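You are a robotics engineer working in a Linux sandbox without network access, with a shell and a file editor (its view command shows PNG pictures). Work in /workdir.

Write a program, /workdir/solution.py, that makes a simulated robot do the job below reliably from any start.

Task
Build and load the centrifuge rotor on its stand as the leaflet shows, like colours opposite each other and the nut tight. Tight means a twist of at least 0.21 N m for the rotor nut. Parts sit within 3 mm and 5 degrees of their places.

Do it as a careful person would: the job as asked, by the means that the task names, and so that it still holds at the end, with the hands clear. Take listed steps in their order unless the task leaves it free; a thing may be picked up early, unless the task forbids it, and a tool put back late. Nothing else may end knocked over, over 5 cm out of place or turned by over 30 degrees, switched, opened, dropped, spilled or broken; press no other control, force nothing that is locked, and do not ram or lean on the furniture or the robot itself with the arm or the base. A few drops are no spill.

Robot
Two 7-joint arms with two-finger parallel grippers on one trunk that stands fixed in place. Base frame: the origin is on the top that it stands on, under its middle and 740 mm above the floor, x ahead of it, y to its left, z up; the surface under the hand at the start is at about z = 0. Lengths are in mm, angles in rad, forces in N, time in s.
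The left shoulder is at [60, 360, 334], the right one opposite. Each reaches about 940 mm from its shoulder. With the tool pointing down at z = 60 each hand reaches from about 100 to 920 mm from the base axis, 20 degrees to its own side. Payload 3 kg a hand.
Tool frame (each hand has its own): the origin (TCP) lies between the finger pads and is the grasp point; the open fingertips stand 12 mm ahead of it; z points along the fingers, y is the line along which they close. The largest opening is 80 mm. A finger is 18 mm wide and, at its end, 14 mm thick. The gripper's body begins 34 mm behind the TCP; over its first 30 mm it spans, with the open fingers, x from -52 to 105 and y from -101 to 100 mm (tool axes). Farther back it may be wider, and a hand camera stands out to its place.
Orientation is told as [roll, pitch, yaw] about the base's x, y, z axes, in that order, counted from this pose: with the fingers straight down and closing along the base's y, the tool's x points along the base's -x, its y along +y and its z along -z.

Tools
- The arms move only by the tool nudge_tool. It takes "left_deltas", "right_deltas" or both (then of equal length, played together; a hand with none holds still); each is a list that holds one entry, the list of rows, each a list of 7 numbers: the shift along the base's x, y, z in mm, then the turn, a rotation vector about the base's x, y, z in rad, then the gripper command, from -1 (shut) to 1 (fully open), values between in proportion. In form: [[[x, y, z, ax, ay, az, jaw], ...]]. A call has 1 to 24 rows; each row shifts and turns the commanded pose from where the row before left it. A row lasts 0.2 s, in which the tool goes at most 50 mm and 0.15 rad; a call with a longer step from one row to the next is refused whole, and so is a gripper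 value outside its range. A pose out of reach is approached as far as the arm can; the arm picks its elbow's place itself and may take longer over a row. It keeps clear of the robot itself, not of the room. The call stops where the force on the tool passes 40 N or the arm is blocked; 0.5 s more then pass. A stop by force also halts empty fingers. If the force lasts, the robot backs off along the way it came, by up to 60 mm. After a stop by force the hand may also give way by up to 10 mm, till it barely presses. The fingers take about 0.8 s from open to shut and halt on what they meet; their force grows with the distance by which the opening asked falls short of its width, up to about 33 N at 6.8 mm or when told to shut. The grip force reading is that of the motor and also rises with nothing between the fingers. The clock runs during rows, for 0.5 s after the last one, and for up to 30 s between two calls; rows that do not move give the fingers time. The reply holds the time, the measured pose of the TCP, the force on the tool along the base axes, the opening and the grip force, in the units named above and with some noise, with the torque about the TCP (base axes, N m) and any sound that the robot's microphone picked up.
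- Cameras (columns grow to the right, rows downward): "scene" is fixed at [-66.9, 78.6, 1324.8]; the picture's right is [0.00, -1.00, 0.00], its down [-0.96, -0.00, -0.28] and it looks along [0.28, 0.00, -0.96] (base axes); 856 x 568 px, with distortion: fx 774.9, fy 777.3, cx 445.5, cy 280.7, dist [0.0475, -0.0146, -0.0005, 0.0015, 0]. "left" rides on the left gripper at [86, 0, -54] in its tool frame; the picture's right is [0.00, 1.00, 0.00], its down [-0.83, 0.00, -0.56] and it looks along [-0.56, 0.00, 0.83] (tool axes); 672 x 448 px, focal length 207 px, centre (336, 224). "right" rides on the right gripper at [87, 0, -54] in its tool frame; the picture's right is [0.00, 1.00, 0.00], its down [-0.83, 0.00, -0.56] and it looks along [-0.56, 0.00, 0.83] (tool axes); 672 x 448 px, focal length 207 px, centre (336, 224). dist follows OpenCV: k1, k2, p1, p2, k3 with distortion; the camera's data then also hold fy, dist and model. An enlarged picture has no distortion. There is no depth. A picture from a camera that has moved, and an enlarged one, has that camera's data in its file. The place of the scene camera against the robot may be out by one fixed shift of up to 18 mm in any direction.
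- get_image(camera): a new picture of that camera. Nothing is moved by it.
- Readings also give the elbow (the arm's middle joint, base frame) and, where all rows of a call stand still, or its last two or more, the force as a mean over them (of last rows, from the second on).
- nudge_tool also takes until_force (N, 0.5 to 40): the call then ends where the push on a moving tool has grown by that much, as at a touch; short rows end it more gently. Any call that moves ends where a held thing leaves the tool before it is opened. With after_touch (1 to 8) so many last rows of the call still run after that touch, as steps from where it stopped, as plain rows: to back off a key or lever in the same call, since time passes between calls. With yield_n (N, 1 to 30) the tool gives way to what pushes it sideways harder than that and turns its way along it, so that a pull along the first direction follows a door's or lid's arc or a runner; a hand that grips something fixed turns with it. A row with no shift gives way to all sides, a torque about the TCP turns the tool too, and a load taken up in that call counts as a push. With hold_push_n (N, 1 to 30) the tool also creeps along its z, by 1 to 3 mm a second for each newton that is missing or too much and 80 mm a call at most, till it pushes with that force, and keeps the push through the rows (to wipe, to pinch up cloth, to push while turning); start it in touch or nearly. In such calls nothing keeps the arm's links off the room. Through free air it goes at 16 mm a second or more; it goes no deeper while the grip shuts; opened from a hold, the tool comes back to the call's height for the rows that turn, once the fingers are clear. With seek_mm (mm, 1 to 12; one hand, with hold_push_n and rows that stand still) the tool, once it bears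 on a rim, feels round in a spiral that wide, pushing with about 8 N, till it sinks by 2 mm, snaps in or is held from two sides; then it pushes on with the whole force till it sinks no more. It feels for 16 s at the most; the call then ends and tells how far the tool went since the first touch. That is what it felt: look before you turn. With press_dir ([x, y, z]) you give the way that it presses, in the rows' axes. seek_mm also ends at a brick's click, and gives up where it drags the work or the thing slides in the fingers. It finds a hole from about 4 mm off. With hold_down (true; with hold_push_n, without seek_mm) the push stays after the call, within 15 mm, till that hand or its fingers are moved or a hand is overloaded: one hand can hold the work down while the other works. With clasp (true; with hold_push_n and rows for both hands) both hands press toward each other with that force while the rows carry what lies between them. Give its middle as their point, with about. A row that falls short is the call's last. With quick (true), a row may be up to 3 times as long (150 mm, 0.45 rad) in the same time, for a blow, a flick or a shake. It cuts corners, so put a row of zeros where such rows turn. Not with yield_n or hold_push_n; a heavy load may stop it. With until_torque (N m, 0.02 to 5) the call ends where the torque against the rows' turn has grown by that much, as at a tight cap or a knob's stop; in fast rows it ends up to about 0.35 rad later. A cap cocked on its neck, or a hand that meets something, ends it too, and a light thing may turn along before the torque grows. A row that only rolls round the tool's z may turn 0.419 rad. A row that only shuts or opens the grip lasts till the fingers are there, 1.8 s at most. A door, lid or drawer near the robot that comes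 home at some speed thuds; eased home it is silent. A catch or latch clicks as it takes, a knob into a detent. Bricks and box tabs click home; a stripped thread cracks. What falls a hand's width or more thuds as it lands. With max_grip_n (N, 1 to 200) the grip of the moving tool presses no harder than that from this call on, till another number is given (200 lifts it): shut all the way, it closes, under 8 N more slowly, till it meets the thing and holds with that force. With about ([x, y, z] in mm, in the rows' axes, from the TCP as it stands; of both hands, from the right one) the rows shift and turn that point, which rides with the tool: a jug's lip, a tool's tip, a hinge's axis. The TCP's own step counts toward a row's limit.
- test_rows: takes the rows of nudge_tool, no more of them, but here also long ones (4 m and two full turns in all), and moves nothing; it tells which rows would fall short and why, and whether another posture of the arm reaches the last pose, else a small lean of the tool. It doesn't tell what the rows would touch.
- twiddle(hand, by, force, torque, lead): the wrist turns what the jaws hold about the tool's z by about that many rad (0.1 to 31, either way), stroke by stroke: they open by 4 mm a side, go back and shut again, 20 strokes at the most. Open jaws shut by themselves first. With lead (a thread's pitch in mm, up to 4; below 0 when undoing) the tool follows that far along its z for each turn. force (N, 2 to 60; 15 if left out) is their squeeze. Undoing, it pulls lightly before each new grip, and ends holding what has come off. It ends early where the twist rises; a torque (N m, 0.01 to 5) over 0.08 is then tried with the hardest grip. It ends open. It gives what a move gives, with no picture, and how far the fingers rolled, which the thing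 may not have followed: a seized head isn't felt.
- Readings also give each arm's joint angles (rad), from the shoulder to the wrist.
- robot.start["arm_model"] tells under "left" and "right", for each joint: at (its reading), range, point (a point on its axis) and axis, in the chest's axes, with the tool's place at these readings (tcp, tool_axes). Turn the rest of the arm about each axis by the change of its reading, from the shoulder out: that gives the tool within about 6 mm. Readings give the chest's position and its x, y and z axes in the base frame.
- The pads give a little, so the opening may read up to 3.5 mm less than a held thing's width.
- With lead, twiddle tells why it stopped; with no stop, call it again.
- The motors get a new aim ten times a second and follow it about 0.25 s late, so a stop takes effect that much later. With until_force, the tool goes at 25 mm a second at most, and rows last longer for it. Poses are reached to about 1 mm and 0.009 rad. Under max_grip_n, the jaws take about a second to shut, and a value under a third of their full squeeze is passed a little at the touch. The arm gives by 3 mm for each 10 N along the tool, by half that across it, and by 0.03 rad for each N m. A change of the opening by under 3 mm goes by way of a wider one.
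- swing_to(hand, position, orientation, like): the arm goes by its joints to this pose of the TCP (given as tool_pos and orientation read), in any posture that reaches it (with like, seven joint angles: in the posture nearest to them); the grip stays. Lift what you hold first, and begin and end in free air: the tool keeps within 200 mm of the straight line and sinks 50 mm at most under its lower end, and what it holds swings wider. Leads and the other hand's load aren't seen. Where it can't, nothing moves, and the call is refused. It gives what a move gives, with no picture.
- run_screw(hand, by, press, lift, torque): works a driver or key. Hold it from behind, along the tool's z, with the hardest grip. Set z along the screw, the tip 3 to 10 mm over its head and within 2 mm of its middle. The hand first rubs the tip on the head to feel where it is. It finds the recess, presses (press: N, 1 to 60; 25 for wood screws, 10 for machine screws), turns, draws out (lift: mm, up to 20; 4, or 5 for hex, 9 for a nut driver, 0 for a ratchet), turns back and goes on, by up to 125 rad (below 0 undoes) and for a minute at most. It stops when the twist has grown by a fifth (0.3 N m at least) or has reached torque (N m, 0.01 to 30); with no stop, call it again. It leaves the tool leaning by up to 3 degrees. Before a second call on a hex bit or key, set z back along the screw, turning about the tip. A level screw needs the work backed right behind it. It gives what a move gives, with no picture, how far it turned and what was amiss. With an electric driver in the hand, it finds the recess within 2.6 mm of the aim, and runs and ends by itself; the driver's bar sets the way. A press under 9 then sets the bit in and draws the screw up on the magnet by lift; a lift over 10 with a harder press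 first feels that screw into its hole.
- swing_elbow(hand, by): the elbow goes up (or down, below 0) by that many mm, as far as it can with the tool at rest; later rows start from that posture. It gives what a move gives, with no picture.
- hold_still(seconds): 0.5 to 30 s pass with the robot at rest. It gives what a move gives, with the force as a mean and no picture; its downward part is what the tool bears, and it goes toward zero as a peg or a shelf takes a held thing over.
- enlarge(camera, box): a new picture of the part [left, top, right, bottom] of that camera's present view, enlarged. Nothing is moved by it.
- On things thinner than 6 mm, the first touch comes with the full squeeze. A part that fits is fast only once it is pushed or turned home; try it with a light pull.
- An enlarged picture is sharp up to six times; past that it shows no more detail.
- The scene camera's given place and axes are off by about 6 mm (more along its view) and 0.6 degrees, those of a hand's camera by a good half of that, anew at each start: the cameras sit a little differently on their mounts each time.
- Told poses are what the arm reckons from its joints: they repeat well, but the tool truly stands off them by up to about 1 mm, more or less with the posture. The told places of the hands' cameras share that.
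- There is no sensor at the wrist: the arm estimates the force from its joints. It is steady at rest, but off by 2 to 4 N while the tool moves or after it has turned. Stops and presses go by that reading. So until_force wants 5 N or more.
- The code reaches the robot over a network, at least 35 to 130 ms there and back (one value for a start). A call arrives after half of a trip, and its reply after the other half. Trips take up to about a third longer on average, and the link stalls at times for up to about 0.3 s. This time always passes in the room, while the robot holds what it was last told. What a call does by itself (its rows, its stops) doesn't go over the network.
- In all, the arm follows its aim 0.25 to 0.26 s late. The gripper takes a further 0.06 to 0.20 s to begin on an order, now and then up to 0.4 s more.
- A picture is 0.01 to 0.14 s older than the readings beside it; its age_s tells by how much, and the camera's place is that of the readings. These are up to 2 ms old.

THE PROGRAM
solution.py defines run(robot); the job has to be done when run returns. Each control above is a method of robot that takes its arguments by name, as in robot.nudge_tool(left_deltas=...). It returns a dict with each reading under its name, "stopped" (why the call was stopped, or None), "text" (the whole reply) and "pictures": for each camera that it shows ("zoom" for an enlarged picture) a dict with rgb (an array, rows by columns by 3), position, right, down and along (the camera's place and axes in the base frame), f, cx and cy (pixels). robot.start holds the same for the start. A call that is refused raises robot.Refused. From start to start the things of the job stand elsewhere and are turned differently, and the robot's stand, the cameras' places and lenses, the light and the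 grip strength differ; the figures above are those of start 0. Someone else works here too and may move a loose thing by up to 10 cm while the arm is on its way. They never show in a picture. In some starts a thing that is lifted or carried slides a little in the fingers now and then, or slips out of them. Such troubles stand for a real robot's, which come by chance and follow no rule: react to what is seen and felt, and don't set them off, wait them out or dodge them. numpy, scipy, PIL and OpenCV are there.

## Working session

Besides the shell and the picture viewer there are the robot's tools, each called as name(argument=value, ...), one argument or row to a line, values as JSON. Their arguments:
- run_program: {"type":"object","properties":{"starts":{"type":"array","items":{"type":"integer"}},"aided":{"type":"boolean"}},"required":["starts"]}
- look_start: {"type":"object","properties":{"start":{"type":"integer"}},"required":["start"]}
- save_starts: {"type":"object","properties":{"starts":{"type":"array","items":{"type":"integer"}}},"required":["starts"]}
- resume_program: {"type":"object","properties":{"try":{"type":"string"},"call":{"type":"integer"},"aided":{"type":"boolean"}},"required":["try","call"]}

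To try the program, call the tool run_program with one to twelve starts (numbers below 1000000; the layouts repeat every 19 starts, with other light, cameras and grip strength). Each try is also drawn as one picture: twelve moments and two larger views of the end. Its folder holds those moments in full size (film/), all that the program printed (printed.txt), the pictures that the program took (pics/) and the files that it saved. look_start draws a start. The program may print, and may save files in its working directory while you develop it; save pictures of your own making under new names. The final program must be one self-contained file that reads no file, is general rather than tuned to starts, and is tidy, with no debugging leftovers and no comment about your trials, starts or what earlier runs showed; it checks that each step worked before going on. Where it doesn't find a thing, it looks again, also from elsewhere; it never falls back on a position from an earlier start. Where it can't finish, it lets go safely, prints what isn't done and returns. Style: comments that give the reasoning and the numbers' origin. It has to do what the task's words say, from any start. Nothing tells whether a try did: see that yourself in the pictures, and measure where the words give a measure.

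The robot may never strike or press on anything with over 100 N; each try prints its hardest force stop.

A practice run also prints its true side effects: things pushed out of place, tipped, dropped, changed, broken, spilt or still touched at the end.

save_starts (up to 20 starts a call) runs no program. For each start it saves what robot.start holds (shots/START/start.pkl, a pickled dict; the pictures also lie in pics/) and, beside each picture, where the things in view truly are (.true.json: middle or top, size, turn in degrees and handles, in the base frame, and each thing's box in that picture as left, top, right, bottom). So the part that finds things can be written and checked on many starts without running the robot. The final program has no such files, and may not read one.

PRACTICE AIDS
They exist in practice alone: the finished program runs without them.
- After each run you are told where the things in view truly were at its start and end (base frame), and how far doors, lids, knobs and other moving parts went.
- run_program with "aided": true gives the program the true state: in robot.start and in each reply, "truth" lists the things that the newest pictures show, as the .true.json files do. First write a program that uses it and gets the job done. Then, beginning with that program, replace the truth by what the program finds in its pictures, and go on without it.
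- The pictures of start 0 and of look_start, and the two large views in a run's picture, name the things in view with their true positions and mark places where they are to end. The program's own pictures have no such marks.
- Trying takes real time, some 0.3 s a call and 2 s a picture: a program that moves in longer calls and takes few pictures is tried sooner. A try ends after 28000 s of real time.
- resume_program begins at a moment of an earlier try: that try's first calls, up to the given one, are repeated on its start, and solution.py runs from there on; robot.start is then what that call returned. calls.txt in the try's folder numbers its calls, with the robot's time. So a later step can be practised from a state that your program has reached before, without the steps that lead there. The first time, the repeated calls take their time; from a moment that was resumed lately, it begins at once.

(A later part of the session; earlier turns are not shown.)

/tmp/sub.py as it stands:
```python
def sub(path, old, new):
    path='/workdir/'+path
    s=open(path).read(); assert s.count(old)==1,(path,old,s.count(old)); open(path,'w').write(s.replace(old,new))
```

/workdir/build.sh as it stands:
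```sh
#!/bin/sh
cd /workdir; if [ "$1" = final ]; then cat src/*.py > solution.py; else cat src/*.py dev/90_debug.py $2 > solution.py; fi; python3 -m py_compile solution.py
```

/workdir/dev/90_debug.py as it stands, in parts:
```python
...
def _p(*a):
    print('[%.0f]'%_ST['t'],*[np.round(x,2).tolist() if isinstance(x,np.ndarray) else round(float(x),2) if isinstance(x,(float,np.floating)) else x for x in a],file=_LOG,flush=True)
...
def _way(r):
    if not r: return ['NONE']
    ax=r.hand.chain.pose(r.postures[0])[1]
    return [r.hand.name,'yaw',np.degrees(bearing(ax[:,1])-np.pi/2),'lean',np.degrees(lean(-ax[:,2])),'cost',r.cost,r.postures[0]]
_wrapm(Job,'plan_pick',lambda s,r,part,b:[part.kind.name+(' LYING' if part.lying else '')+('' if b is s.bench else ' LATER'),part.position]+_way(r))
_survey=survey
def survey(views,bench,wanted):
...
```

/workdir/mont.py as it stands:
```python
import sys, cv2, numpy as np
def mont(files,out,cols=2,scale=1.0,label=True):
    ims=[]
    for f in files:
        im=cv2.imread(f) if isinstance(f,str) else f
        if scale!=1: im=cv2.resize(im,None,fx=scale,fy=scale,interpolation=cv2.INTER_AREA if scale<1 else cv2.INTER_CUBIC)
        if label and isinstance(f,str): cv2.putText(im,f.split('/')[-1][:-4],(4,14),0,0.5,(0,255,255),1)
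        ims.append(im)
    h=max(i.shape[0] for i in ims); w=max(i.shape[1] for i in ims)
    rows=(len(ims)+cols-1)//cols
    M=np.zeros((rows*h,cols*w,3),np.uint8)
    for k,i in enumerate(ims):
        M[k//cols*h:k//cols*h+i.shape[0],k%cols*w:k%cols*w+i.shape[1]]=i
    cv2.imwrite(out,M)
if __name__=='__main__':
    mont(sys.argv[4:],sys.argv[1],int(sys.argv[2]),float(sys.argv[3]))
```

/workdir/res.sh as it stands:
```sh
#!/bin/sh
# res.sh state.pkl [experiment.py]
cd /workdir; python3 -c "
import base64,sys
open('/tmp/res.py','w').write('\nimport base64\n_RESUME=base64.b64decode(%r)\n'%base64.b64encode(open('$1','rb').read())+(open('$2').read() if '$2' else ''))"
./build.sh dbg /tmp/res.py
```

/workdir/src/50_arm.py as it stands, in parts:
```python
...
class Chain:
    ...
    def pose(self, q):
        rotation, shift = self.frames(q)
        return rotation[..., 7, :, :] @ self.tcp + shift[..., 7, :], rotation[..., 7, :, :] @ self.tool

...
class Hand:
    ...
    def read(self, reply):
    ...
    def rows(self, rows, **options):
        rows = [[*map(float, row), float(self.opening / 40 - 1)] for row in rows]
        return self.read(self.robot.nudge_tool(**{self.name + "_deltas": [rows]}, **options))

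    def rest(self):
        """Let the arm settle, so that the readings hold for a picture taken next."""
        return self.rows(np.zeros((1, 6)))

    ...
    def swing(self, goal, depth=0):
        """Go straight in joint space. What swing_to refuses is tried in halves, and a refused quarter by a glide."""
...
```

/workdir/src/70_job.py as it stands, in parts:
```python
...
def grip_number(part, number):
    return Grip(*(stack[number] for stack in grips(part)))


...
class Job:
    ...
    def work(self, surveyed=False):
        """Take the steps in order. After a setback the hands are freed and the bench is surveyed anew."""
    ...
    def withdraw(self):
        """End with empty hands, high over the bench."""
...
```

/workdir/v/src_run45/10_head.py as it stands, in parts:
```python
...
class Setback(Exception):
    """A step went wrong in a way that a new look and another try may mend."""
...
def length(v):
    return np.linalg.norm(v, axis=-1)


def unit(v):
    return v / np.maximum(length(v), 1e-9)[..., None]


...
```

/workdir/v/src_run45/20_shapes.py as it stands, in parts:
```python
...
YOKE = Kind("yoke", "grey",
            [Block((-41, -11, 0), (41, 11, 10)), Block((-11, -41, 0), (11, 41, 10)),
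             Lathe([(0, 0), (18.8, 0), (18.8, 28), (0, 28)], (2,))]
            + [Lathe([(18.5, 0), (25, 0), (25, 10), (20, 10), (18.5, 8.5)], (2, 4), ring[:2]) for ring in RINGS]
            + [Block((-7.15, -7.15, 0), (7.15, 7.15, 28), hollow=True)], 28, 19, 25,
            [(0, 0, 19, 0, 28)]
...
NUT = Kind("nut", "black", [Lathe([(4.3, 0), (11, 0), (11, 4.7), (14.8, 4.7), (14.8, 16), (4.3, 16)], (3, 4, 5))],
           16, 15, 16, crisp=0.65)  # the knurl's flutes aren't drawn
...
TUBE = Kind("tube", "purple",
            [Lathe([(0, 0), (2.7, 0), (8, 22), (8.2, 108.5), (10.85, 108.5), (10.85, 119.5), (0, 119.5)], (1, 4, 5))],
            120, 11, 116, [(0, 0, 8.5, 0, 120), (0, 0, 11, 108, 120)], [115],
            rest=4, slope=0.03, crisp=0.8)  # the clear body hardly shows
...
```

```bash
cd /workdir && python3 dev/sumr.py runs/047_start103 | cut -c1-400; ls runs/045_start96/state*; cat > /tmp/exp.py <<'EOF'
def _experiment(job):
    job.bench.mishaps.append(np.array([96,-159,90.])); job.steps=job.steps[:1]; job.work(True); job.withdraw(); print('left',len(job.steps))
EOF
./res.sh runs/045_start96/state_535.pkl /tmp/exp.py
```

```text
== runs/047_start103
[103] 11 yoke   c2 r-165/26 1:.58 2:.42 3:.45 grip(0.1 0.3 t25.9) 4:.4 5:.5
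[145] 12 washer c28 l-270/0 6:.74 7:.55 8:.59 grip(0.0 0.6 t0.21) 9:.69 <touch> <touch> <sank> 10:.75 !! left 0
runs/045_start96/state_079.pkl
runs/045_start96/state_103.pkl
runs/045_start96/state_154.pkl
runs/045_start96/state_266.pkl
runs/045_start96/state_285.pkl
runs/045_start96/state_340.pkl
runs/045_start96/state_359.pkl
runs/045_start96/state_382.pkl
runs/045_start96/state_404.pkl
runs/045_start96/state_425.pkl
runs/045_start96/state_456.pkl
runs/045_start96/state_512.pkl
runs/045_start96/state_535.pkl
runs/045_start96/state_576.pkl
runs/045_start96/state_620.pkl
runs/045_start96/state_664.pkl
runs/045_start96/state_713.pkl
runs/045_start96/state_756.pkl
runs/045_start96/state_807.pkl
runs/045_start96/state_864.pkl
```

resume_program(
  try="045_start96",
  call=535,
  aided=true,
)

```text
start 96: the program ran to its end; ended at 1110 s after 157 calls; force stops 0; side effects: none; picture: runs/048_start96/film.png
truly, at the start (base frame, mm): rotor yoke middle [314.0, 179.0, 14.0], turned -90.0 degrees; clamp washer middle [90.0, 62.0, 4.0], turned 144.0 degrees; rotor bucket middle [403.0, -147.0, 43.0], turned -173.0 degrees; tube adapter middle [9.0, -133.0, 23.0], turned 106.0 degrees; rotor bucket middle [164.0, -4.0, 43.0], turned 176.0 degrees; tube adapter middle [96.0, -159.0, 23.0], turned 128.0 degrees; rotor bucket middle [324.0, -205.0, 43.0], turned -143.0 degrees; tube adapter middle [261.0, -273.0, 23.0], turned -15.0 degrees; rotor bucket middle [194.0, -181.0, 43.0], turned -155.0 degrees; tube adapter middle [304.0, -344.0, 23.0], turned -126.0 degrees; purple-capped tube middle [383.0, 298.0, 64.0], turned -103.0 degrees; purple-capped tube middle [394.0, 345.0, 64.0], turned -103.0 degrees; rotor nut middle [106.0, 199.0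, 8.0], turned -96.0 degrees; leaflet middle [578.0, -24.0, 133.0], turned -92.0 degrees; carton of seals middle [480.0, -395.0, 20.0], turned -90.0 degrees; carton of wipes middle [595.0, -390.0, 38.0], turned -90.0 degrees
truly, at the end (base frame, mm): rotor yoke middle [315.0, -9.0, 114.0], turned -90.0 degrees; clamp washer middle [316.0, -10.0, 132.0], turned 119.0 degrees; rotor bucket middle [378.0, -9.0, 80.0], turned -143.0 degrees; tube adapter middle [317.0, -72.0, 111.0], turned -73.0 degrees; rotor bucket middle [316.0, 53.0, 80.0], turned 106.0 degrees; tube adapter middle [252.0, -11.0, 111.0], turned -135.0 degrees; rotor bucket middle [316.0, -73.0, 80.0], turned -138.0 degrees; tube adapter middle [316.0, 53.0, 111.0], turned 30.0 degrees; rotor bucket middle [252.0, -11.0, 80.0], turned -124.0 degrees; tube adapter middle [379.0, -10.0, 111.0], turned -81.0 degrees; purple-capped tube middle [383.0, 298.0, 64.0], turned -103.0 degrees; purple-capped tube middle [394.0, 345.0, 64.0], turned -103.0 degrees; rotor nut middle [315.0, -10.0, 144.0], turned -79.0 degrees
Setback at the green adapter: things have been moved near the green adapter.
Setback at the green adapter: the green adapter has slipped out of the fingers.
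left 0
```

```bash
cd /workdir && cut -c1-250 runs/048_start96/log.txt | sed 's/mounts .*\]\] //'; python3 mont.py /tmp/m.jpg 4 0.6 $(ls runs/048_start96/fit*.jpg | head -16)
```

```text
[0]   TRUTH tilted tube adapter [116.0, -183.0, 16.0] 84 148.0
[873] STEP 12 green adapter call 2
[873] plan_pick green adapter LYING [61.28, -154.63, 13.8] left yaw -92.05 lean 13.0 cost 17.89 [0.58, 0.9, 1.05, 2.1, -0.93, 1.05, 0.61] cpu 2.49
[886]   fit 1 green adapter 0.01 top [19.96, -138.82, 18.6] d [4.4, 14.17, 0.0] turn [-0.0, 0.0, -6.73]
[886] PRINT Setback at the green adapter: things have been moved near the green adapter.
[890]   glide left at [38.3, -153.5, 120.7] miss [0.1, 0.1, -0.8] rot 0 F [-0.3, -0.2, 0.6] w 79.2
[940]   fit 2 yoke 0.7 top [315.45, -9.36, 128.0] d [0.24, 0.55, 0.0] turn [0.0, 0.0, 0.1]
[940] look_around [('green_LY', 98, -170)] stand [315.22, -9.91, 0.0] cpu 7.97
[940] STEP 12 green adapter call 52
[940] plan_pick green adapter LYING [98.47, -169.76, 13.8] left yaw -125.93 lean 0.0 cost 15.38 [0.78, 0.6, 0.64, 2.18, -0.67, 0.56, -0.27] cpu 1.87
[961]   fit 3 green adapter 0.65 top [134.23, -195.95, 18.6] d [-1.28, 0.65, 0.0] turn [-0.0, -0.0, -0.08]
[963]   glide left at [115.2, -181.7, 60.6] miss [-0.52, 0.81, -0.4] rot [0.19, 0.07, -0.1] F [-2.0, -0.6, 0.5] w 79.2
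[965]   glide left at [115.9, -182.5, 16.0] miss [0.18, 0.01, -0.2] rot [0.23, 0.12, -0.16] F [3.0, -0.5, 1.8] w 79.2
[965]   TRUTH tilted tube adapter [116.0, -183.0, 18.0] 91 -67.0
[967]   TRUTH tilted tube adapter [108.0, -178.0, 16.0] 84 -172.0
[969] PRINT Setback at the green adapter: the green adapter has slipped out of the fingers.
[974]   glide left at [116.3, -181.8, 121.1] miss [0.1, 0.7, 0.0] rot 0 F [0.2, -1.1, -0.3] w 40.0
[1022]   fit 4 yoke 0.72 top [315.32, -9.3, 128.0] d [0.11, 0.61, 0.0] turn [0.0, 0.0, 0.09]
[1022] look_around [('green_LY', 90, -166)] stand [315.22, -9.91, 0.0] cpu 7.88
[1022] STEP 12 green adapter call 106
[1022] plan_pick green adapter LYING [90.1, -166.07, 13.8] right yaw 55.52 lean 37.0 cost 16.64 [1.28, 0.04, -0.06, 2.94, 0.21, 0.8, 0.05] cpu 0.37
[1034]   fit 5 green adapter 0.67 top [126.13, -192.11, 18.6] d [-1.68, -0.14, 0.0] turn [0.0, -0.0, -1.86]
[1036]   glide right at [107.9, -178.6, 60.7] miss [0.2, -0.04, -0.6] rot [0.01, -0.35, -0.06] F [0.5, -0.5, -1.0] w 79.2
[1039]   glide right at [107.8, -178.1, 16.5] miss [0.1, 0.46, 0.0] rot [0.03, 0.26, 0.07] F [1.6, -0.4, 0.1] w 79.2
[1039]   TRUTH tilted tube adapter [108.0, -179.0, 18.0] 90 -122.0
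[1042]   glide right at [108.0, -178.9, 61.3] miss [0.2, -0.8, 0.0] rot 0 F [0.5, 0.1, -1.0] w 46.0
[1042] plan_put held [-1.25, 22.67, 2.31] NONE cpu 0.07
[1042] plan_pick green adapter LYING [211.57, 196.55, 13.8] right yaw -216.33 lean 13.0 cost 7.47 [1.11, 0.49, 0.1, 2.19, 0.41, 0.44, -1.69] cpu 0.52
[1042] plan_put held [-1.25, 22.67, 2.31] right yaw 53.74 lean 37.13 cost 0.15 [1.21, 0.74, 0.0, 1.55, 0.17, 1.49, 0.2] cpu 0.03
[1053]   glide right at [230.0, 183.8, 51.5] miss [-0.1, 0.34, 0.2] rot [0.01, 0.11, -0.07] F [0.8, -0.3, -0.4] w 46.0
[1053]   TRUTH tilted tube adapter [230.0, 183.0, 18.0] 90 -124.0
[1056]   STOP right stopped in row 11 (right hand): the force on the tool changed by as much as was asked; the commanded pose now lies on the row's line, as far along as the tool got [229.7, 183.5, 16.8] F [-0.2, -0.1, 1.1] w 46.0 []
[1056]   glide right at [229.7, 183.5, 16.8] miss [-0.4, 0.04, 2.5] rot [0.05, -0.32, -0.06] F [-0.2, -0.1, 1.1] w 46.0
[1056]   TRUTH tilted tube adapter [228.0, 183.0, 16.0] 84 -158.0
[1058]   glide right at [229.7, 183.2, 46.9] miss [0.0, -0.3, 0.2] rot 0 F [-0.2, 0.2, -0.4] w 50.8
[1058] put_down [211.57, 196.55, 13.8] cpu 0.89
[1058] plan_pick green adapter LYING [211.57, 196.55, 13.8] right yaw -216.33 lean 13.0 cost 7.47 [1.11, 0.49, 0.1, 2.19, 0.41, 0.44, -1.69] cpu 0.55
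[1074]   fit 6 green adapter 0.79 top [246.18, 168.29, 18.6] d [-2.25, -1.15, 0.0] turn [0.0, 0.0, -2.02]
[1076]   glide right at [248.2, 166.4, 64.2] miss [0.14, -0.4, 0.55] rot [0.18, -0.13, -0.12] F [-2.6, -0.8, 2.9] w 50.8
[1078]   glide right at [248.0, 167.1, 18.4] miss [-0.06, 0.3, -0.45] rot [0.18, -0.13, -0.12] F [0.7, 0.8, -1.5] w 50.8
[1082]   glide right at [248.0, 167.2, 62.9] miss [0.1, -0.7, -0.1] rot 0 F [0.9, 1.4, -3.4] w 33.4
[1082] plan_put held [-45.28, 0.72, 14.43] right yaw -149.91 lean 71.4 cost 2.52 [1.09, -0.16, 0.25, 2.92, -2.19, 0.97, -0.3] cpu 1.21
[1093]   fit 7 green adapter 0.46 top [251.55, -9.3, 185.68] d [-0.37, 0.64, 1.9] turn [0.0, 0.0, 0.0]
[1093]   fit 8 green adapter 0.86 top [251.8, -9.02, 184.76] d [-0.12, 0.92, -1.02] turn [-0.17, 0.29, -0.0]
[1093] check_grip held [-46.22, -0.14, 14.84] tilt 71.74 cpu 0.32
[1093]   fit 9 bucket 0.91 top [252.74, -9.25, 122.49] d [0.53, 0.76, 0.49] turn [0.0, 0.0, 0.0]
[1094]   glide right at [253.2, -8.8, 181.1] miss [0.07, 0.33, 0.07] rot [0.24, 0.07, 0.11] F [1.2, 1.9, -2.0] w 33.4
[1095]   glide right at [253.8, -9.3, 175.0] miss [0.67, -0.17, -0.03] rot [-0.24, -0.07, 0.01] F [-0.1, 1.1, -1.3] w 33.4
[1098]   glide right at [253.2, -9.1, 137.5] miss [-0.6, 0.2, 1.47] rot 0 F [-0.6, -1.6, 7.2] w 33.4
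[1100]   glide right at [252.9, -9.5, 166.1] miss [-0.2, -0.3, -1.3] rot 0 F [-0.1, 0.8, -1.6] w 50.4
[1100]   fit 10 green adapter 0.88 top [253.38, -9.39, 135.11] d [1.16, 0.62, 1.11] turn [0.0, 0.0, 0.0]
[1104]   glide right at [252.8, -9.8, 225.1] miss [-0.1, -0.3, -1.0] rot 0 F [1.0, -1.0, 0.1] w 50.4
[1110] PRINT left 0
```

View /tmp/m.jpg

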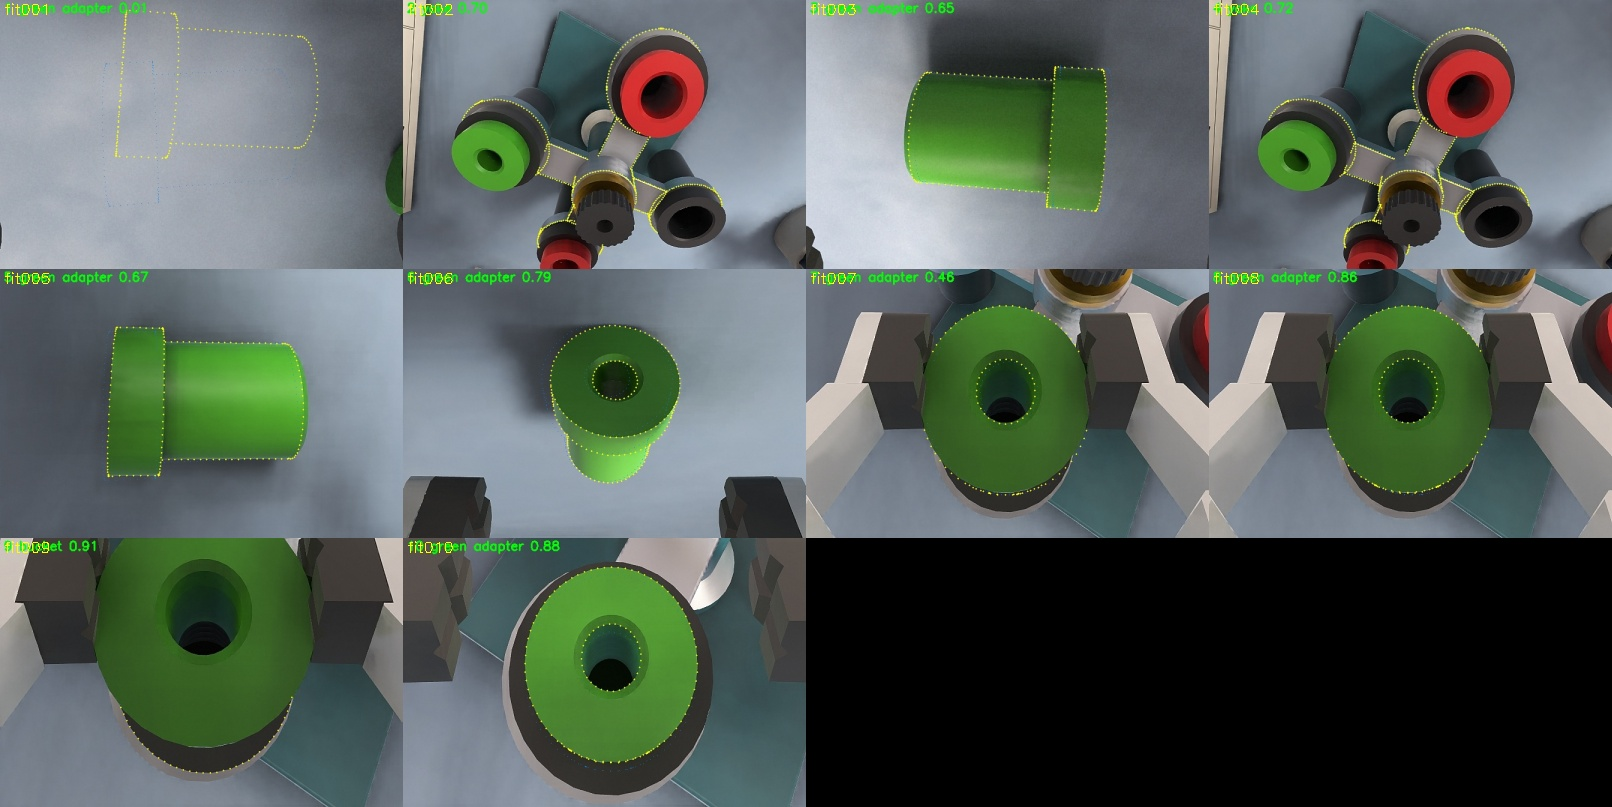

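```bash
cd /workdir && cat > dev/95_drop.py <<'EOF'

# ---- practice only: drop parts on purpose
_DR={'rng':None,'seen':set(),'carry':False}
def _let_slip(hand,rows):
    keep=hand.held; hand.held=None; hand.opening=min(hand.width+6,80); hand.rows(rows); hand.opening=0; hand.held=keep
    _p('DROPPED',keep.kind.name,hand.position); hand.rest(); raise Setback('dropped but still there?')
_pick0=Job.pick
def _pick(self,parts):
    if _DR['rng'] is None: _DR['rng']=np.random.default_rng(int(abs(self.robot.start['left_tool_pos'][0])*10))
    r=_DR['rng']; n=len(self.steps); hand=_pick0(self,parts)
    if n not in _DR['seen'] and hand.held.kind is self.steps[0].kind:
        _DR['seen'].add(n); u=r.random()/{NUT:1.6,TUBE:1.3,YOKE:.7}.get(hand.held.kind,1)
        if u<0.2: _let_slip(hand,[[*r.normal(0,4,2),8,*r.normal(0,.05,3)]]*3)
        _DR['carry']=u<0.45
    return hand
Job.pick=_pick
_go0=Job.go
def _go(self,hand,q):
    if _DR['carry'] and hand.held:
        _DR['carry']=False; r=_DR['rng']; a=hand.position.copy(); b=hand.chain.pose(q)[0]; swing=hand.swing; f=r.uniform(.05,.8); d=length((b-a)[:2])
        def sw(goal,depth=0):
            s0,s1=(1-length((b-p)[:2])/d for p in (hand.position,hand.chain.pose(goal)[0]))
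            if s1<=f or depth: return swing(goal,depth)
            del hand.swing; p1=hand.chain.pose(goal)[0]; t=np.clip((f-s0)/(s1-s0),.02,.9)
            hand.swing(hand.q+t*(goal-hand.q)); v=p1-hand.position; v=unit(v)*min(length(v)/3,r.uniform(15,45))
            _let_slip(hand,[[*v,*r.normal(0,.04,3)]]*3)
        hand.swing=sw
        try: return _go0(self,hand,q)
        finally: hand.__dict__.pop('swing',None)
    return _go0(self,hand,q)
Job.go=_go
EOF
python3 - <<'EOF'
exec(open('/tmp/sub.py').read())
sub('dev/90_debug.py','''+_way(r))
_survey=survey''','''+_way(r)+(['rough skew',np.degrees(grip_number(part,r.number).skew)] if r and grip_number(part,r.number).rough else []))
_survey=survey''')
EOF
./build.sh dbg dev/95_drop.py; cp -r src v/src_run49
```

```text
(no output)
```

run_program(
  starts=[1000,1001,1002,1003,1004,1005,1006,1007],
  aided=true,
)

```text
start 1000: the program ran to its end; ended at 1073 s after 676 calls; force stops 0; side effects: none; picture: runs/049_start1000/film.png
truly, at the start (base frame, mm): rotor yoke middle [237.0, 309.0, 14.0], turned -162.0 degrees; clamp washer middle [399.0, 167.0, 4.0], turned 157.0 degrees; tube adapter middle [420.0, -222.0, 23.0], turned -137.0 degrees; rotor bucket middle [229.0, 27.0, 43.0], turned -90.0 degrees; tube adapter middle [322.0, -249.0, 23.0], turned 126.0 degrees; rotor bucket middle [553.0, -305.0, 43.0], turned -119.0 degrees; tube adapter middle [194.0, -326.0, 23.0], turned 100.0 degrees; rotor bucket middle [314.0, -317.0, 43.0], turned -85.0 degrees; tube adapter middle [339.0, -383.0, 23.0], turned -20.0 degrees; purple-capped tube middle [446.0, 254.0, 64.0], turned -93.0 degrees; purple-capped tube middle [448.0, 302.0, 64.0], turned -93.0 degrees; leaflet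 middle [634.0, -32.0, 133.0], turned -85.0 degrees; carton of seals middle [530.0, -445.0, 20.0], turned -90.0 degrees; carton of wipes middle [645.0, -440.0, 38.0], turned -90.0 degrees; tube stand middle [447.0, 278.0, 33.0], turned -93.0 degrees; rotor stand middle [365.0, -60.0, 73.0], turned -90.0 degrees
truly, at the end (base frame, mm): rotor yoke middle [365.0, -60.0, 114.0], turned 89.0 degrees; clamp washer middle [365.0, -60.0, 132.0], turned -45.0 degrees; rotor bucket middle [104.0, -65.0, 43.0], turned -100.0 degrees; tube adapter middle [420.0, -222.0, 23.0], turned -137.0 degrees; rotor bucket middle [223.0, 26.0, 43.0], turned -84.0 degrees; tube adapter middle [322.0, -249.0, 23.0], turned 126.0 degrees; rotor bucket middle [553.0, -305.0, 43.0], turned -119.0 degrees; tube adapter middle [194.0, -326.0, 23.0], turned 100.0 degrees; rotor bucket middle [314.0, -317.0, 43.0], turned -85.0 degrees; tube adapter middle [339.0, -383.0, 23.0], turned -20.0 degrees; purple-capped tube middle [446.0, 254.0, 64.0], turned -93.0 degrees; purple-capped tube middle [448.0, 302.0, 64.0], turned -93.0 degrees; rotor nut middle [365.0, -60.0, 144.0], turned 34.0 degrees
Setback at the yoke: the yoke has slipped out of the fingers.
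Setback at the nut: the nut has slipped out of the fingers.
Setback at the nut: the nut is not on its thread.
Setback at the nut: the fingers did not close on the nut.
Setback at the nut: the nut is not on its thread.
Setback at the nut: the fingers did not close on the nut.
Setback at the nut: the fingers did not close on the nut.
Setback at the nut: the fingers did not close on the nut.
Setback at the nut: the fingers did not close on the nut.
Not done: nut, bucket, bucket, bucket, bucket, red adapter, red adapter, green adapter, green adapter, tube, tube.

start 1001: the program ran to its end; ended at 895 s after 542 calls; force stops 0; side effects: none; picture: runs/049_start1001/film.png
truly, at the start (base frame, mm): rotor yoke middle [342.0, 293.0, 14.0], turned -83.0 degrees; clamp washer middle [242.0, -10.0, 4.0], turned -144.0 degrees; rotor bucket middle [496.0, 90.0, 43.0], turned 20.0 degrees; tube adapter middle [495.0, 17.0, 23.0], turned -118.0 degrees; rotor bucket middle [380.0, -266.0, 43.0], turned 26.0 degrees; tube adapter middle [401.0, -72.0, 23.0], turned 113.0 degrees; rotor bucket middle [497.0, -158.0, 43.0], turned -73.0 degrees; tube adapter middle [119.0, -141.0, 23.0], turned -13.0 degrees; rotor bucket middle [327.0, -46.0, 43.0], turned -6.0 degrees; tube adapter middle [137.0, 197.0, 23.0], turned -137.0 degrees; purple-capped tube middle [523.0, 363.0, 64.0], turned -116.0 degrees; purple-capped tube middle [543.0, 407.0, 64.0], turned -116.0 degrees; rotor nut middle [167.0, 76.0, 8.0], turned -179.0 degrees; tube stand middle [533.0, 385.0, 33.0], turned -116.0 degrees; carton of spares middle [645.0, 540.0, 30.0], turned -90.0 degrees; leaflet middle [639.0, 90.0, 133.0], turned -90.0 degrees
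truly, at the end (base frame, mm): rotor yoke middle [370.0, 204.0, 23.0], turned -82.0 degrees; clamp washer middle [242.0, -10.0, 4.0], turned -144.0 degrees; rotor bucket middle [496.0, 90.0, 43.0], turned 20.0 degrees; tube adapter middle [495.0, 17.0, 23.0], turned -118.0 degrees; rotor bucket middle [380.0, -266.0, 43.0], turned 26.0 degrees; tube adapter middle [401.0, -72.0, 23.0], turned 113.0 degrees; rotor bucket middle [497.0, -158.0, 43.0], turned -73.0 degrees; tube adapter middle [119.0, -141.0, 23.0], turned -13.0 degrees; rotor bucket middle [327.0, -46.0, 43.0], turned -6.0 degrees; tube adapter middle [137.0, 197.0, 23.0], turned -137.0 degrees; purple-capped tube middle [523.0, 363.0, 64.0], turned -116.0 degrees; purple-capped tube middle [543.0, 407.0, 64.0], turned -116.0 degrees; rotor nut middle [167.0, 76.0, 8.0], turned -179.0 degrees
Setback at the yoke: the yoke has slipped out of the fingers.
Setback at the yoke: things have been moved near the yoke.
Setback at the yoke: things have been moved near the yoke.
Setback at the yoke: things have been moved near the yoke.
Setback at the yoke: things have been moved near the yoke.
Setback at the yoke: things have been moved near the yoke.
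Setback at the yoke: things have been moved near the yoke.
Setback at the yoke: things have been moved near the yoke.
Not done: yoke, washer, nut, bucket, bucket, bucket, bucket, red adapter, red adapter, green adapter, green adapter, tube, tube.

start 1002: the program ran to its end; ended at 893 s after 522 calls; force stops 0; side effects: none; picture: runs/049_start1002/film.png
truly, at the start (base frame, mm): rotor yoke middle [347.0, 210.0, 14.0], turned -83.0 degrees; clamp washer middle [458.0, -128.0, 4.0], turned 113.0 degrees; rotor bucket middle [312.0, -170.0, 43.0], turned -63.0 degrees; tube adapter middle [483.0, -17.0, 23.0], turned 130.0 degrees; rotor bucket middle [310.0, -273.0, 43.0], turned 139.0 degrees; tube adapter middle [385.0, -157.0, 23.0], turned 9.0 degrees; rotor bucket middle [419.0, -393.0, 43.0], turned -128.0 degrees; tube adapter middle [278.0, -425.0, 23.0], turned 147.0 degrees; rotor bucket middle [106.0, -54.0, 43.0], turned 52.0 degrees; tube adapter middle [262.0, -347.0, 23.0], turned 109.0 degrees; purple-capped tube middle [553.0, 278.0, 64.0], turned -72.0 degrees; purple-capped tube middle [538.0, 323.0, 64.0], turned -72.0 degrees; rotor nut middle [153.0, 258.0, 8.0], turned 13.0 degrees; leaflet middle [634.0, -4.0, 133.0], turned -91.0 degrees; carton of seals middle [530.0, -395.0, 20.0], turned -90.0 degrees; tube stand middle [545.0, 300.0, 33.0], turned -72.0 degrees
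truly, at the end (base frame, mm): rotor yoke middle [360.0, 118.0, 22.0], turned -84.0 degrees; clamp washer middle [458.0, -128.0, 4.0], turned 113.0 degrees; rotor bucket middle [312.0, -170.0, 43.0], turned -63.0 degrees; tube adapter middle [437.0, -267.0, 23.0], turned 71.0 degrees; rotor bucket middle [310.0, -273.0, 43.0], turned 139.0 degrees; tube adapter middle [385.0, -157.0, 23.0], turned 9.0 degrees; rotor bucket middle [419.0, -393.0, 43.0], turned -128.0 degrees; tube adapter middle [278.0, -425.0, 23.0], turned 147.0 degrees; rotor bucket middle [106.0, -54.0, 43.0], turned 52.0 degrees; tube adapter middle [262.0, -347.0, 23.0], turned 109.0 degrees; purple-capped tube middle [553.0, 278.0, 64.0], turned -72.0 degrees; purple-capped tube middle [538.0, 323.0, 64.0], turned -72.0 degrees; rotor nut middle [153.0, 258.0, 8.0], turned 13.0 degrees
Setback at the yoke: the yoke has slipped out of the fingers.
Setback at the yoke: things have been moved near the yoke.
Setback at the yoke: things have been moved near the yoke.
Setback at the yoke: things have been moved near the yoke.
Setback at the yoke: things have been moved near the yoke.
Setback at the yoke: things have been moved near the yoke.
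Setback at the yoke: things have been moved near the yoke.
Setback at the yoke: things have been moved near the yoke.
Not done: yoke, washer, nut, bucket, bucket, bucket, bucket, red adapter, red adapter, green adapter, green adapter, tube, tube.

start 1003: the program ran to its end; ended at 1769 s after 1113 calls; force stops 0; side effects: none; picture: runs/049_start1003/film.png
truly, at the start (base frame, mm): rotor yoke middle [305.0, 163.0, 14.0], turned -90.0 degrees; clamp washer middle [86.0, 16.0, 4.0], turned 13.0 degrees; rotor bucket middle [80.0, -135.0, 43.0], turned 157.0 degrees; tube adapter middle [268.0, -167.0, 23.0], turned -161.0 degrees; rotor bucket middle [269.0, -382.0, 43.0], turned -124.0 degrees; tube adapter middle [159.0, -83.0, 23.0], turned 38.0 degrees; rotor bucket middle [364.0, -169.0, 43.0], turned -142.0 degrees; tube adapter middle [313.0, -274.0, 23.0], turned -161.0 degrees; rotor bucket middle [495.0, -237.0, 43.0], turned -86.0 degrees; tube adapter middle [202.0, -224.0, 23.0], turned -42.0 degrees; purple-capped tube middle [391.0, 295.0, 64.0], turned -98.0 degrees; purple-capped tube middle [398.0, 342.0, 64.0], turned -98.0 degrees; rotor nut middle [138.0, 118.0, 8.0], turned 125.0 degrees; leaflet middle [579.0, 35.0, 133.0], turned -90.0 degrees; carton of seals middle [480.0, -395.0, 20.0], turned -90.0 degrees; carton of wipes middle [595.0, -390.0, 38.0], turned -90.0 degrees
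truly, at the end (base frame, mm): rotor yoke middle [315.0, -10.0, 114.0], turned -90.0 degrees; clamp washer middle [315.0, -10.0, 132.0], turned 13.0 degrees; rotor bucket middle [315.0, 53.0, 80.0], turned -112.0 degrees; tube adapter middle [316.0, 53.0, 111.0], turned -26.0 degrees; rotor bucket middle [315.0, -74.0, 80.0], turned -5.0 degrees; tube adapter middle [378.0, -11.0, 111.0], turned -45.0 degrees; rotor bucket middle [378.0, -11.0, 80.0], turned -157.0 degrees; tube adapter middle [315.0, -74.0, 111.0], turned -146.0 degrees; rotor bucket middle [252.0, -11.0, 80.0], turned -13.0 degrees; tube adapter middle [252.0, -11.0, 111.0], turned 47.0 degrees; purple-capped tube middle [318.0, 53.0, 103.0], turned -128.0 degrees; purple-capped tube middle [316.0, -73.0, 103.0], turned -83.0 degrees; rotor nut middle [315.0, -10.0, 144.0], turned -79.0 degrees
Setback at the washer: the washer has slipped out of the fingers.
Setback at the nut: the nut has slipped out of the fingers.
Setback at the bucket: the bucket has slipped out of the fingers.
Setback at the bucket: the bucket has slipped out of the fingers.
Setback at the red adapter: the red adapter has slipped out of the fingers.
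Setback at the red adapter: things have been moved near the red adapter.
Setback at the green adapter: the green adapter has slipped out of the fingers.
Setback at the green adapter: things have been moved near the green adapter.
Setback at the tube: the tube has slipped out of the fingers.
The rotor is built and loaded, and its nut is tight.

start 1004: the program ran to its end; ended at 1767 s after 1132 calls; force stops 0; side effects: none; picture: runs/049_start1004/film.png
truly, at the start (base frame, mm): rotor yoke middle [302.0, 272.0, 14.0], turned -86.0 degrees; clamp washer middle [130.0, 237.0, 4.0], turned -58.0 degrees; rotor bucket middle [445.0, 175.0, 43.0], turned -23.0 degrees; tube adapter middle [363.0, -126.0, 23.0], turned 7.0 degrees; rotor bucket middle [305.0, -44.0, 43.0], turned 63.0 degrees; tube adapter middle [120.0, 104.0, 23.0], turned 1.0 degrees; rotor bucket middle [173.0, -15.0, 43.0], turned -26.0 degrees; tube adapter middle [90.0, -45.0, 23.0], turned -66.0 degrees; rotor bucket middle [275.0, -265.0, 43.0], turned -20.0 degrees; tube adapter middle [26.0, -126.0, 23.0], turned -143.0 degrees; purple-capped tube middle [519.0, 327.0, 64.0], turned -117.0 degrees; purple-capped tube middle [540.0, 370.0, 64.0], turned -117.0 degrees; rotor nut middle [448.0, 432.0, 8.0], turned 88.0 degrees; leaflet middle [595.0, 69.0, 133.0], turned -88.0 degrees; tube stand middle [530.0, 349.0, 33.0], turned -117.0 degrees; carton of spares middle [595.0, 540.0, 30.0], turned -90.0 degrees
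truly, at the end (base frame, mm): rotor yoke middle [315.0, 90.0, 114.0], turned -90.0 degrees; clamp washer middle [316.0, 90.0, 132.0], turned -62.0 degrees; rotor bucket middle [379.0, 89.0, 80.0], turned -2.0 degrees; tube adapter middle [315.0, 154.0, 111.0], turned -8.0 degrees; rotor bucket middle [252.0, 90.0, 80.0], turned 119.0 degrees; tube adapter middle [379.0, 89.0, 111.0], turned 0.0 degrees; rotor bucket middle [315.0, 154.0, 80.0], turned -28.0 degrees; tube adapter middle [316.0, 29.0, 111.0], turned -71.0 degrees; rotor bucket middle [316.0, 28.0, 80.0], turned 0.0 degrees; tube adapter middle [252.0, 91.0, 111.0], turned -60.0 degrees; purple-capped tube middle [314.0, 153.0, 103.0], turned -145.0 degrees; purple-capped tube middle [316.0, 30.0, 103.0], turned -59.0 degrees; rotor nut middle [315.0, 90.0, 144.0], turned 80.0 degrees
Setback at the washer: the washer has slipped out of the fingers.
Setback at the nut: the nut has slipped out of the fingers.
Setback at the bucket: the bucket has slipped out of the fingers.
Setback at the bucket: the bucket has slipped out of the fingers.
Setback at the bucket: the yoke is not in its place.
Setback at the green adapter: the green adapter has slipped out of the fingers.
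Setback at the tube: the tube has slipped out of the fingers.
Setback at the tube: the tube has slipped out of the fingers.
Setback at the tube: the tube is not in its seat.
The rotor is built and loaded, and its nut is tight.

start 1005: the program ran to its end; ended at 1575 s after 1048 calls; force stops 0; side effects: none; picture: runs/049_start1005/film.png
truly, at the start (base frame, mm): rotor yoke middle [366.0, 168.0, 14.0], turned -88.0 degrees; clamp washer middle [234.0, 19.0, 4.0], turned 100.0 degrees; rotor bucket middle [442.0, -150.0, 43.0], turned -64.0 degrees; tube adapter middle [479.0, -227.0, 23.0], turned -1.0 degrees; rotor bucket middle [199.0, -235.0, 43.0], turned -133.0 degrees; tube adapter middle [465.0, -300.0, 23.0], turned -65.0 degrees; rotor bucket middle [327.0, -278.0, 43.0], turned -175.0 degrees; tube adapter middle [542.0, -264.0, 23.0], turned -41.0 degrees; rotor bucket middle [265.0, -153.0, 43.0], turned -29.0 degrees; tube adapter middle [148.0, 83.0, 23.0], turned 127.0 degrees; purple-capped tube middle [515.0, 242.0, 64.0], turned -84.0 degrees; purple-capped tube middle [510.0, 290.0, 64.0], turned -84.0 degrees; rotor nut middle [206.0, 316.0, 8.0], turned -59.0 degrees; tube stand middle [512.0, 266.0, 33.0], turned -84.0 degrees; carton of wipes middle [645.0, -390.0, 38.0], turned -90.0 degrees; carton of seals middle [530.0, -395.0, 20.0], turned -90.0 degrees
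truly, at the end (base frame, mm): rotor yoke middle [365.0, -10.0, 114.0], turned -90.0 degrees; clamp washer middle [365.0, -10.0, 132.0], turned 115.0 degrees; rotor bucket middle [429.0, -9.0, 80.0], turned -19.0 degrees; tube adapter middle [366.0, 53.0, 111.0], turned -1.0 degrees; rotor bucket middle [302.0, -10.0, 80.0], turned -59.0 degrees; tube adapter middle [428.0, -9.0, 111.0], turned 119.0 degrees; rotor bucket middle [366.0, -73.0, 80.0], turned -175.0 degrees; tube adapter middle [365.0, -73.0, 111.0], turned 4.0 degrees; rotor bucket middle [365.0, 53.0, 80.0], turned 0.0 degrees; tube adapter middle [302.0, -11.0, 111.0], turned -119.0 degrees; purple-capped tube middle [366.0, 54.0, 103.0], turned 116.0 degrees; purple-capped tube middle [364.0, -73.0, 103.0], turned -144.0 degrees; rotor nut middle [365.0, -10.0, 144.0], turned -82.0 degrees
Setback at the nut: the nut has slipped out of the fingers.
Setback at the green adapter: the green adapter has slipped out of the fingers.
Setback at the green adapter: no grip will do for the seat.
Setback at the green adapter: the green adapter has slipped out of the fingers.
Setback at the tube: the tube has slipped out of the fingers.
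Setback at the tube: the red adapter is not in its place.
Setback at the tube: the tube has slipped out of the fingers.
Setback at the tube: things have been moved near the tube.
The rotor is built and loaded, and its nut is tight.

start 1006: the program ran to its end; ended at 1760 s after 1089 calls; force stops 0; side effects: none; picture: runs/049_start1006/film.png
truly, at the start (base frame, mm): rotor yoke middle [337.0, 275.0, 14.0], turned -92.0 degrees; clamp washer middle [467.0, 493.0, 4.0], turned 144.0 degrees; rotor bucket middle [180.0, 60.0, 43.0], turned -173.0 degrees; tube adapter middle [300.0, -327.0, 23.0], turned 113.0 degrees; rotor bucket middle [384.0, -242.0, 43.0], turned -101.0 degrees; tube adapter middle [499.0, -7.0, 23.0], turned -84.0 degrees; rotor bucket middle [489.0, -101.0, 43.0], turned 144.0 degrees; tube adapter middle [128.0, -141.0, 23.0], turned 64.0 degrees; rotor bucket middle [406.0, -126.0, 43.0], turned 154.0 degrees; tube adapter middle [215.0, -73.0, 23.0], turned 137.0 degrees; purple-capped tube middle [483.0, 285.0, 64.0], turned -100.0 degrees; purple-capped tube middle [491.0, 332.0, 64.0], turned -100.0 degrees; rotor nut middle [144.0, 161.0, 8.0], turned 131.0 degrees; leaflet middle [645.0, 51.0, 133.0], turned -90.0 degrees; tube stand middle [487.0, 308.0, 33.0], turned -100.0 degrees; carton of seals middle [530.0, -295.0, 20.0], turned -90.0 degrees
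truly, at the end (base frame, mm): rotor yoke middle [368.0, 88.0, 114.0], turned -87.0 degrees; clamp washer middle [369.0, 87.0, 132.0], turned 89.0 degrees; rotor bucket middle [365.0, 150.0, 79.0], turned -172.0 degrees; tube adapter middle [300.0, -327.0, 23.0], turned 113.0 degrees; rotor bucket middle [368.0, -10.0, 27.0], turned -120.0 degrees; tube adapter middle [499.0, -7.0, 23.0], turned -84.0 degrees; rotor bucket middle [431.0, 90.0, 80.0], turned 162.0 degrees; tube adapter middle [128.0, -141.0, 23.0], turned 64.0 degrees; rotor bucket middle [306.0, 84.0, 80.0], turned 81.0 degrees; tube adapter middle [215.0, -73.0, 23.0], turned 137.0 degrees; purple-capped tube middle [483.0, 285.0, 64.0], turned -100.0 degrees; purple-capped tube middle [491.0, 332.0, 64.0], turned -100.0 degrees; rotor nut middle [368.0, 88.0, 144.0], turned 150.0 degrees
Setback at the yoke: the yoke has slipped out of the fingers.
Setback at the nut: the nut has slipped out of the fingers.
Setback at the bucket: the bucket has slipped out of the fingers.
Setback at the bucket: the yoke is not in its place.
Setback at the bucket: things have been moved near the bucket.
Setback at the bucket: the bucket has slipped out of the fingers.
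Setback at the bucket: no such part is to be seen where a hand can get at it.
Setback at the bucket: things have been moved near the bucket.
Setback at the bucket: things have been moved near the bucket.
Setback at the bucket: things have been moved near the bucket.
Setback at the bucket: no such part is to be seen where a hand can get at it.
Setback at the bucket: no such part is to be seen where a hand can get at it.
Setback at the bucket: no such part is to be seen where a hand can get at it.
Not done: bucket, red adapter, red adapter, green adapter, green adapter, tube, tube.

start 1007: the program ran to its end; ended at 1180 s after 723 calls; force stops 0; side effects: none; picture: runs/049_start1007/film.png
truly, at the start (base frame, mm): rotor yoke middle [301.0, 298.0, 14.0], turned -114.0 degrees; clamp washer middle [525.0, 400.0, 4.0], turned -90.0 degrees; rotor bucket middle [402.0, -32.0, 43.0], turned -156.0 degrees; tube adapter middle [284.0, -57.0, 23.0], turned 170.0 degrees; rotor bucket middle [436.0, -189.0, 43.0], turned 171.0 degrees; tube adapter middle [158.0, -174.0, 23.0], turned -143.0 degrees; rotor bucket middle [520.0, -190.0, 43.0], turned -103.0 degrees; tube adapter middle [492.0, 7.0, 23.0], turned -15.0 degrees; rotor bucket middle [129.0, -62.0, 43.0], turned -133.0 degrees; tube adapter middle [250.0, 15.0, 23.0], turned 54.0 degrees; purple-capped tube middle [482.0, 286.0, 64.0], turned -74.0 degrees; purple-capped tube middle [468.0, 332.0, 64.0], turned -74.0 degrees; rotor nut middle [476.0, 180.0, 8.0], turned 93.0 degrees; tube stand middle [475.0, 309.0, 33.0], turned -74.0 degrees; leaflet middle [638.0, 100.0, 133.0], turned -92.0 degrees; carton of spares middle [645.0, 540.0, 30.0], turned -90.0 degrees
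truly, at the end (base frame, mm): rotor yoke middle [365.0, 91.0, 114.0], turned -90.0 degrees; clamp washer middle [365.0, 91.0, 132.0], turned 121.0 degrees; rotor bucket middle [428.0, 92.0, 80.0], turned 34.0 degrees; tube adapter middle [365.0, 28.0, 111.0], turned -176.0 degrees; rotor bucket middle [303.0, 90.0, 80.0], turned -175.0 degrees; tube adapter middle [303.0, 90.0, 111.0], turned -97.0 degrees; rotor bucket middle [366.0, 28.0, 80.0], turned -93.0 degrees; tube adapter middle [364.0, 155.0, 111.0], turned -74.0 degrees; rotor bucket middle [364.0, 154.0, 80.0], turned -13.0 degrees; tube adapter middle [427.0, 92.0, 111.0], turned 39.0 degrees; purple-capped tube middle [365.0, 154.0, 103.0], turned -88.0 degrees; purple-capped tube middle [365.0, 28.0, 103.0], turned -119.0 degrees; rotor nut middle [365.0, 91.0, 144.0], turned 173.0 degrees
Setback at the washer: the washer has slipped out of the fingers.
Setback at the nut: the nut has slipped out of the fingers.
Setback at the bucket: the bucket has slipped out of the fingers.
Setback at the bucket: things have been moved near the bucket.
The rotor is built and loaded, and its nut is tight.
```

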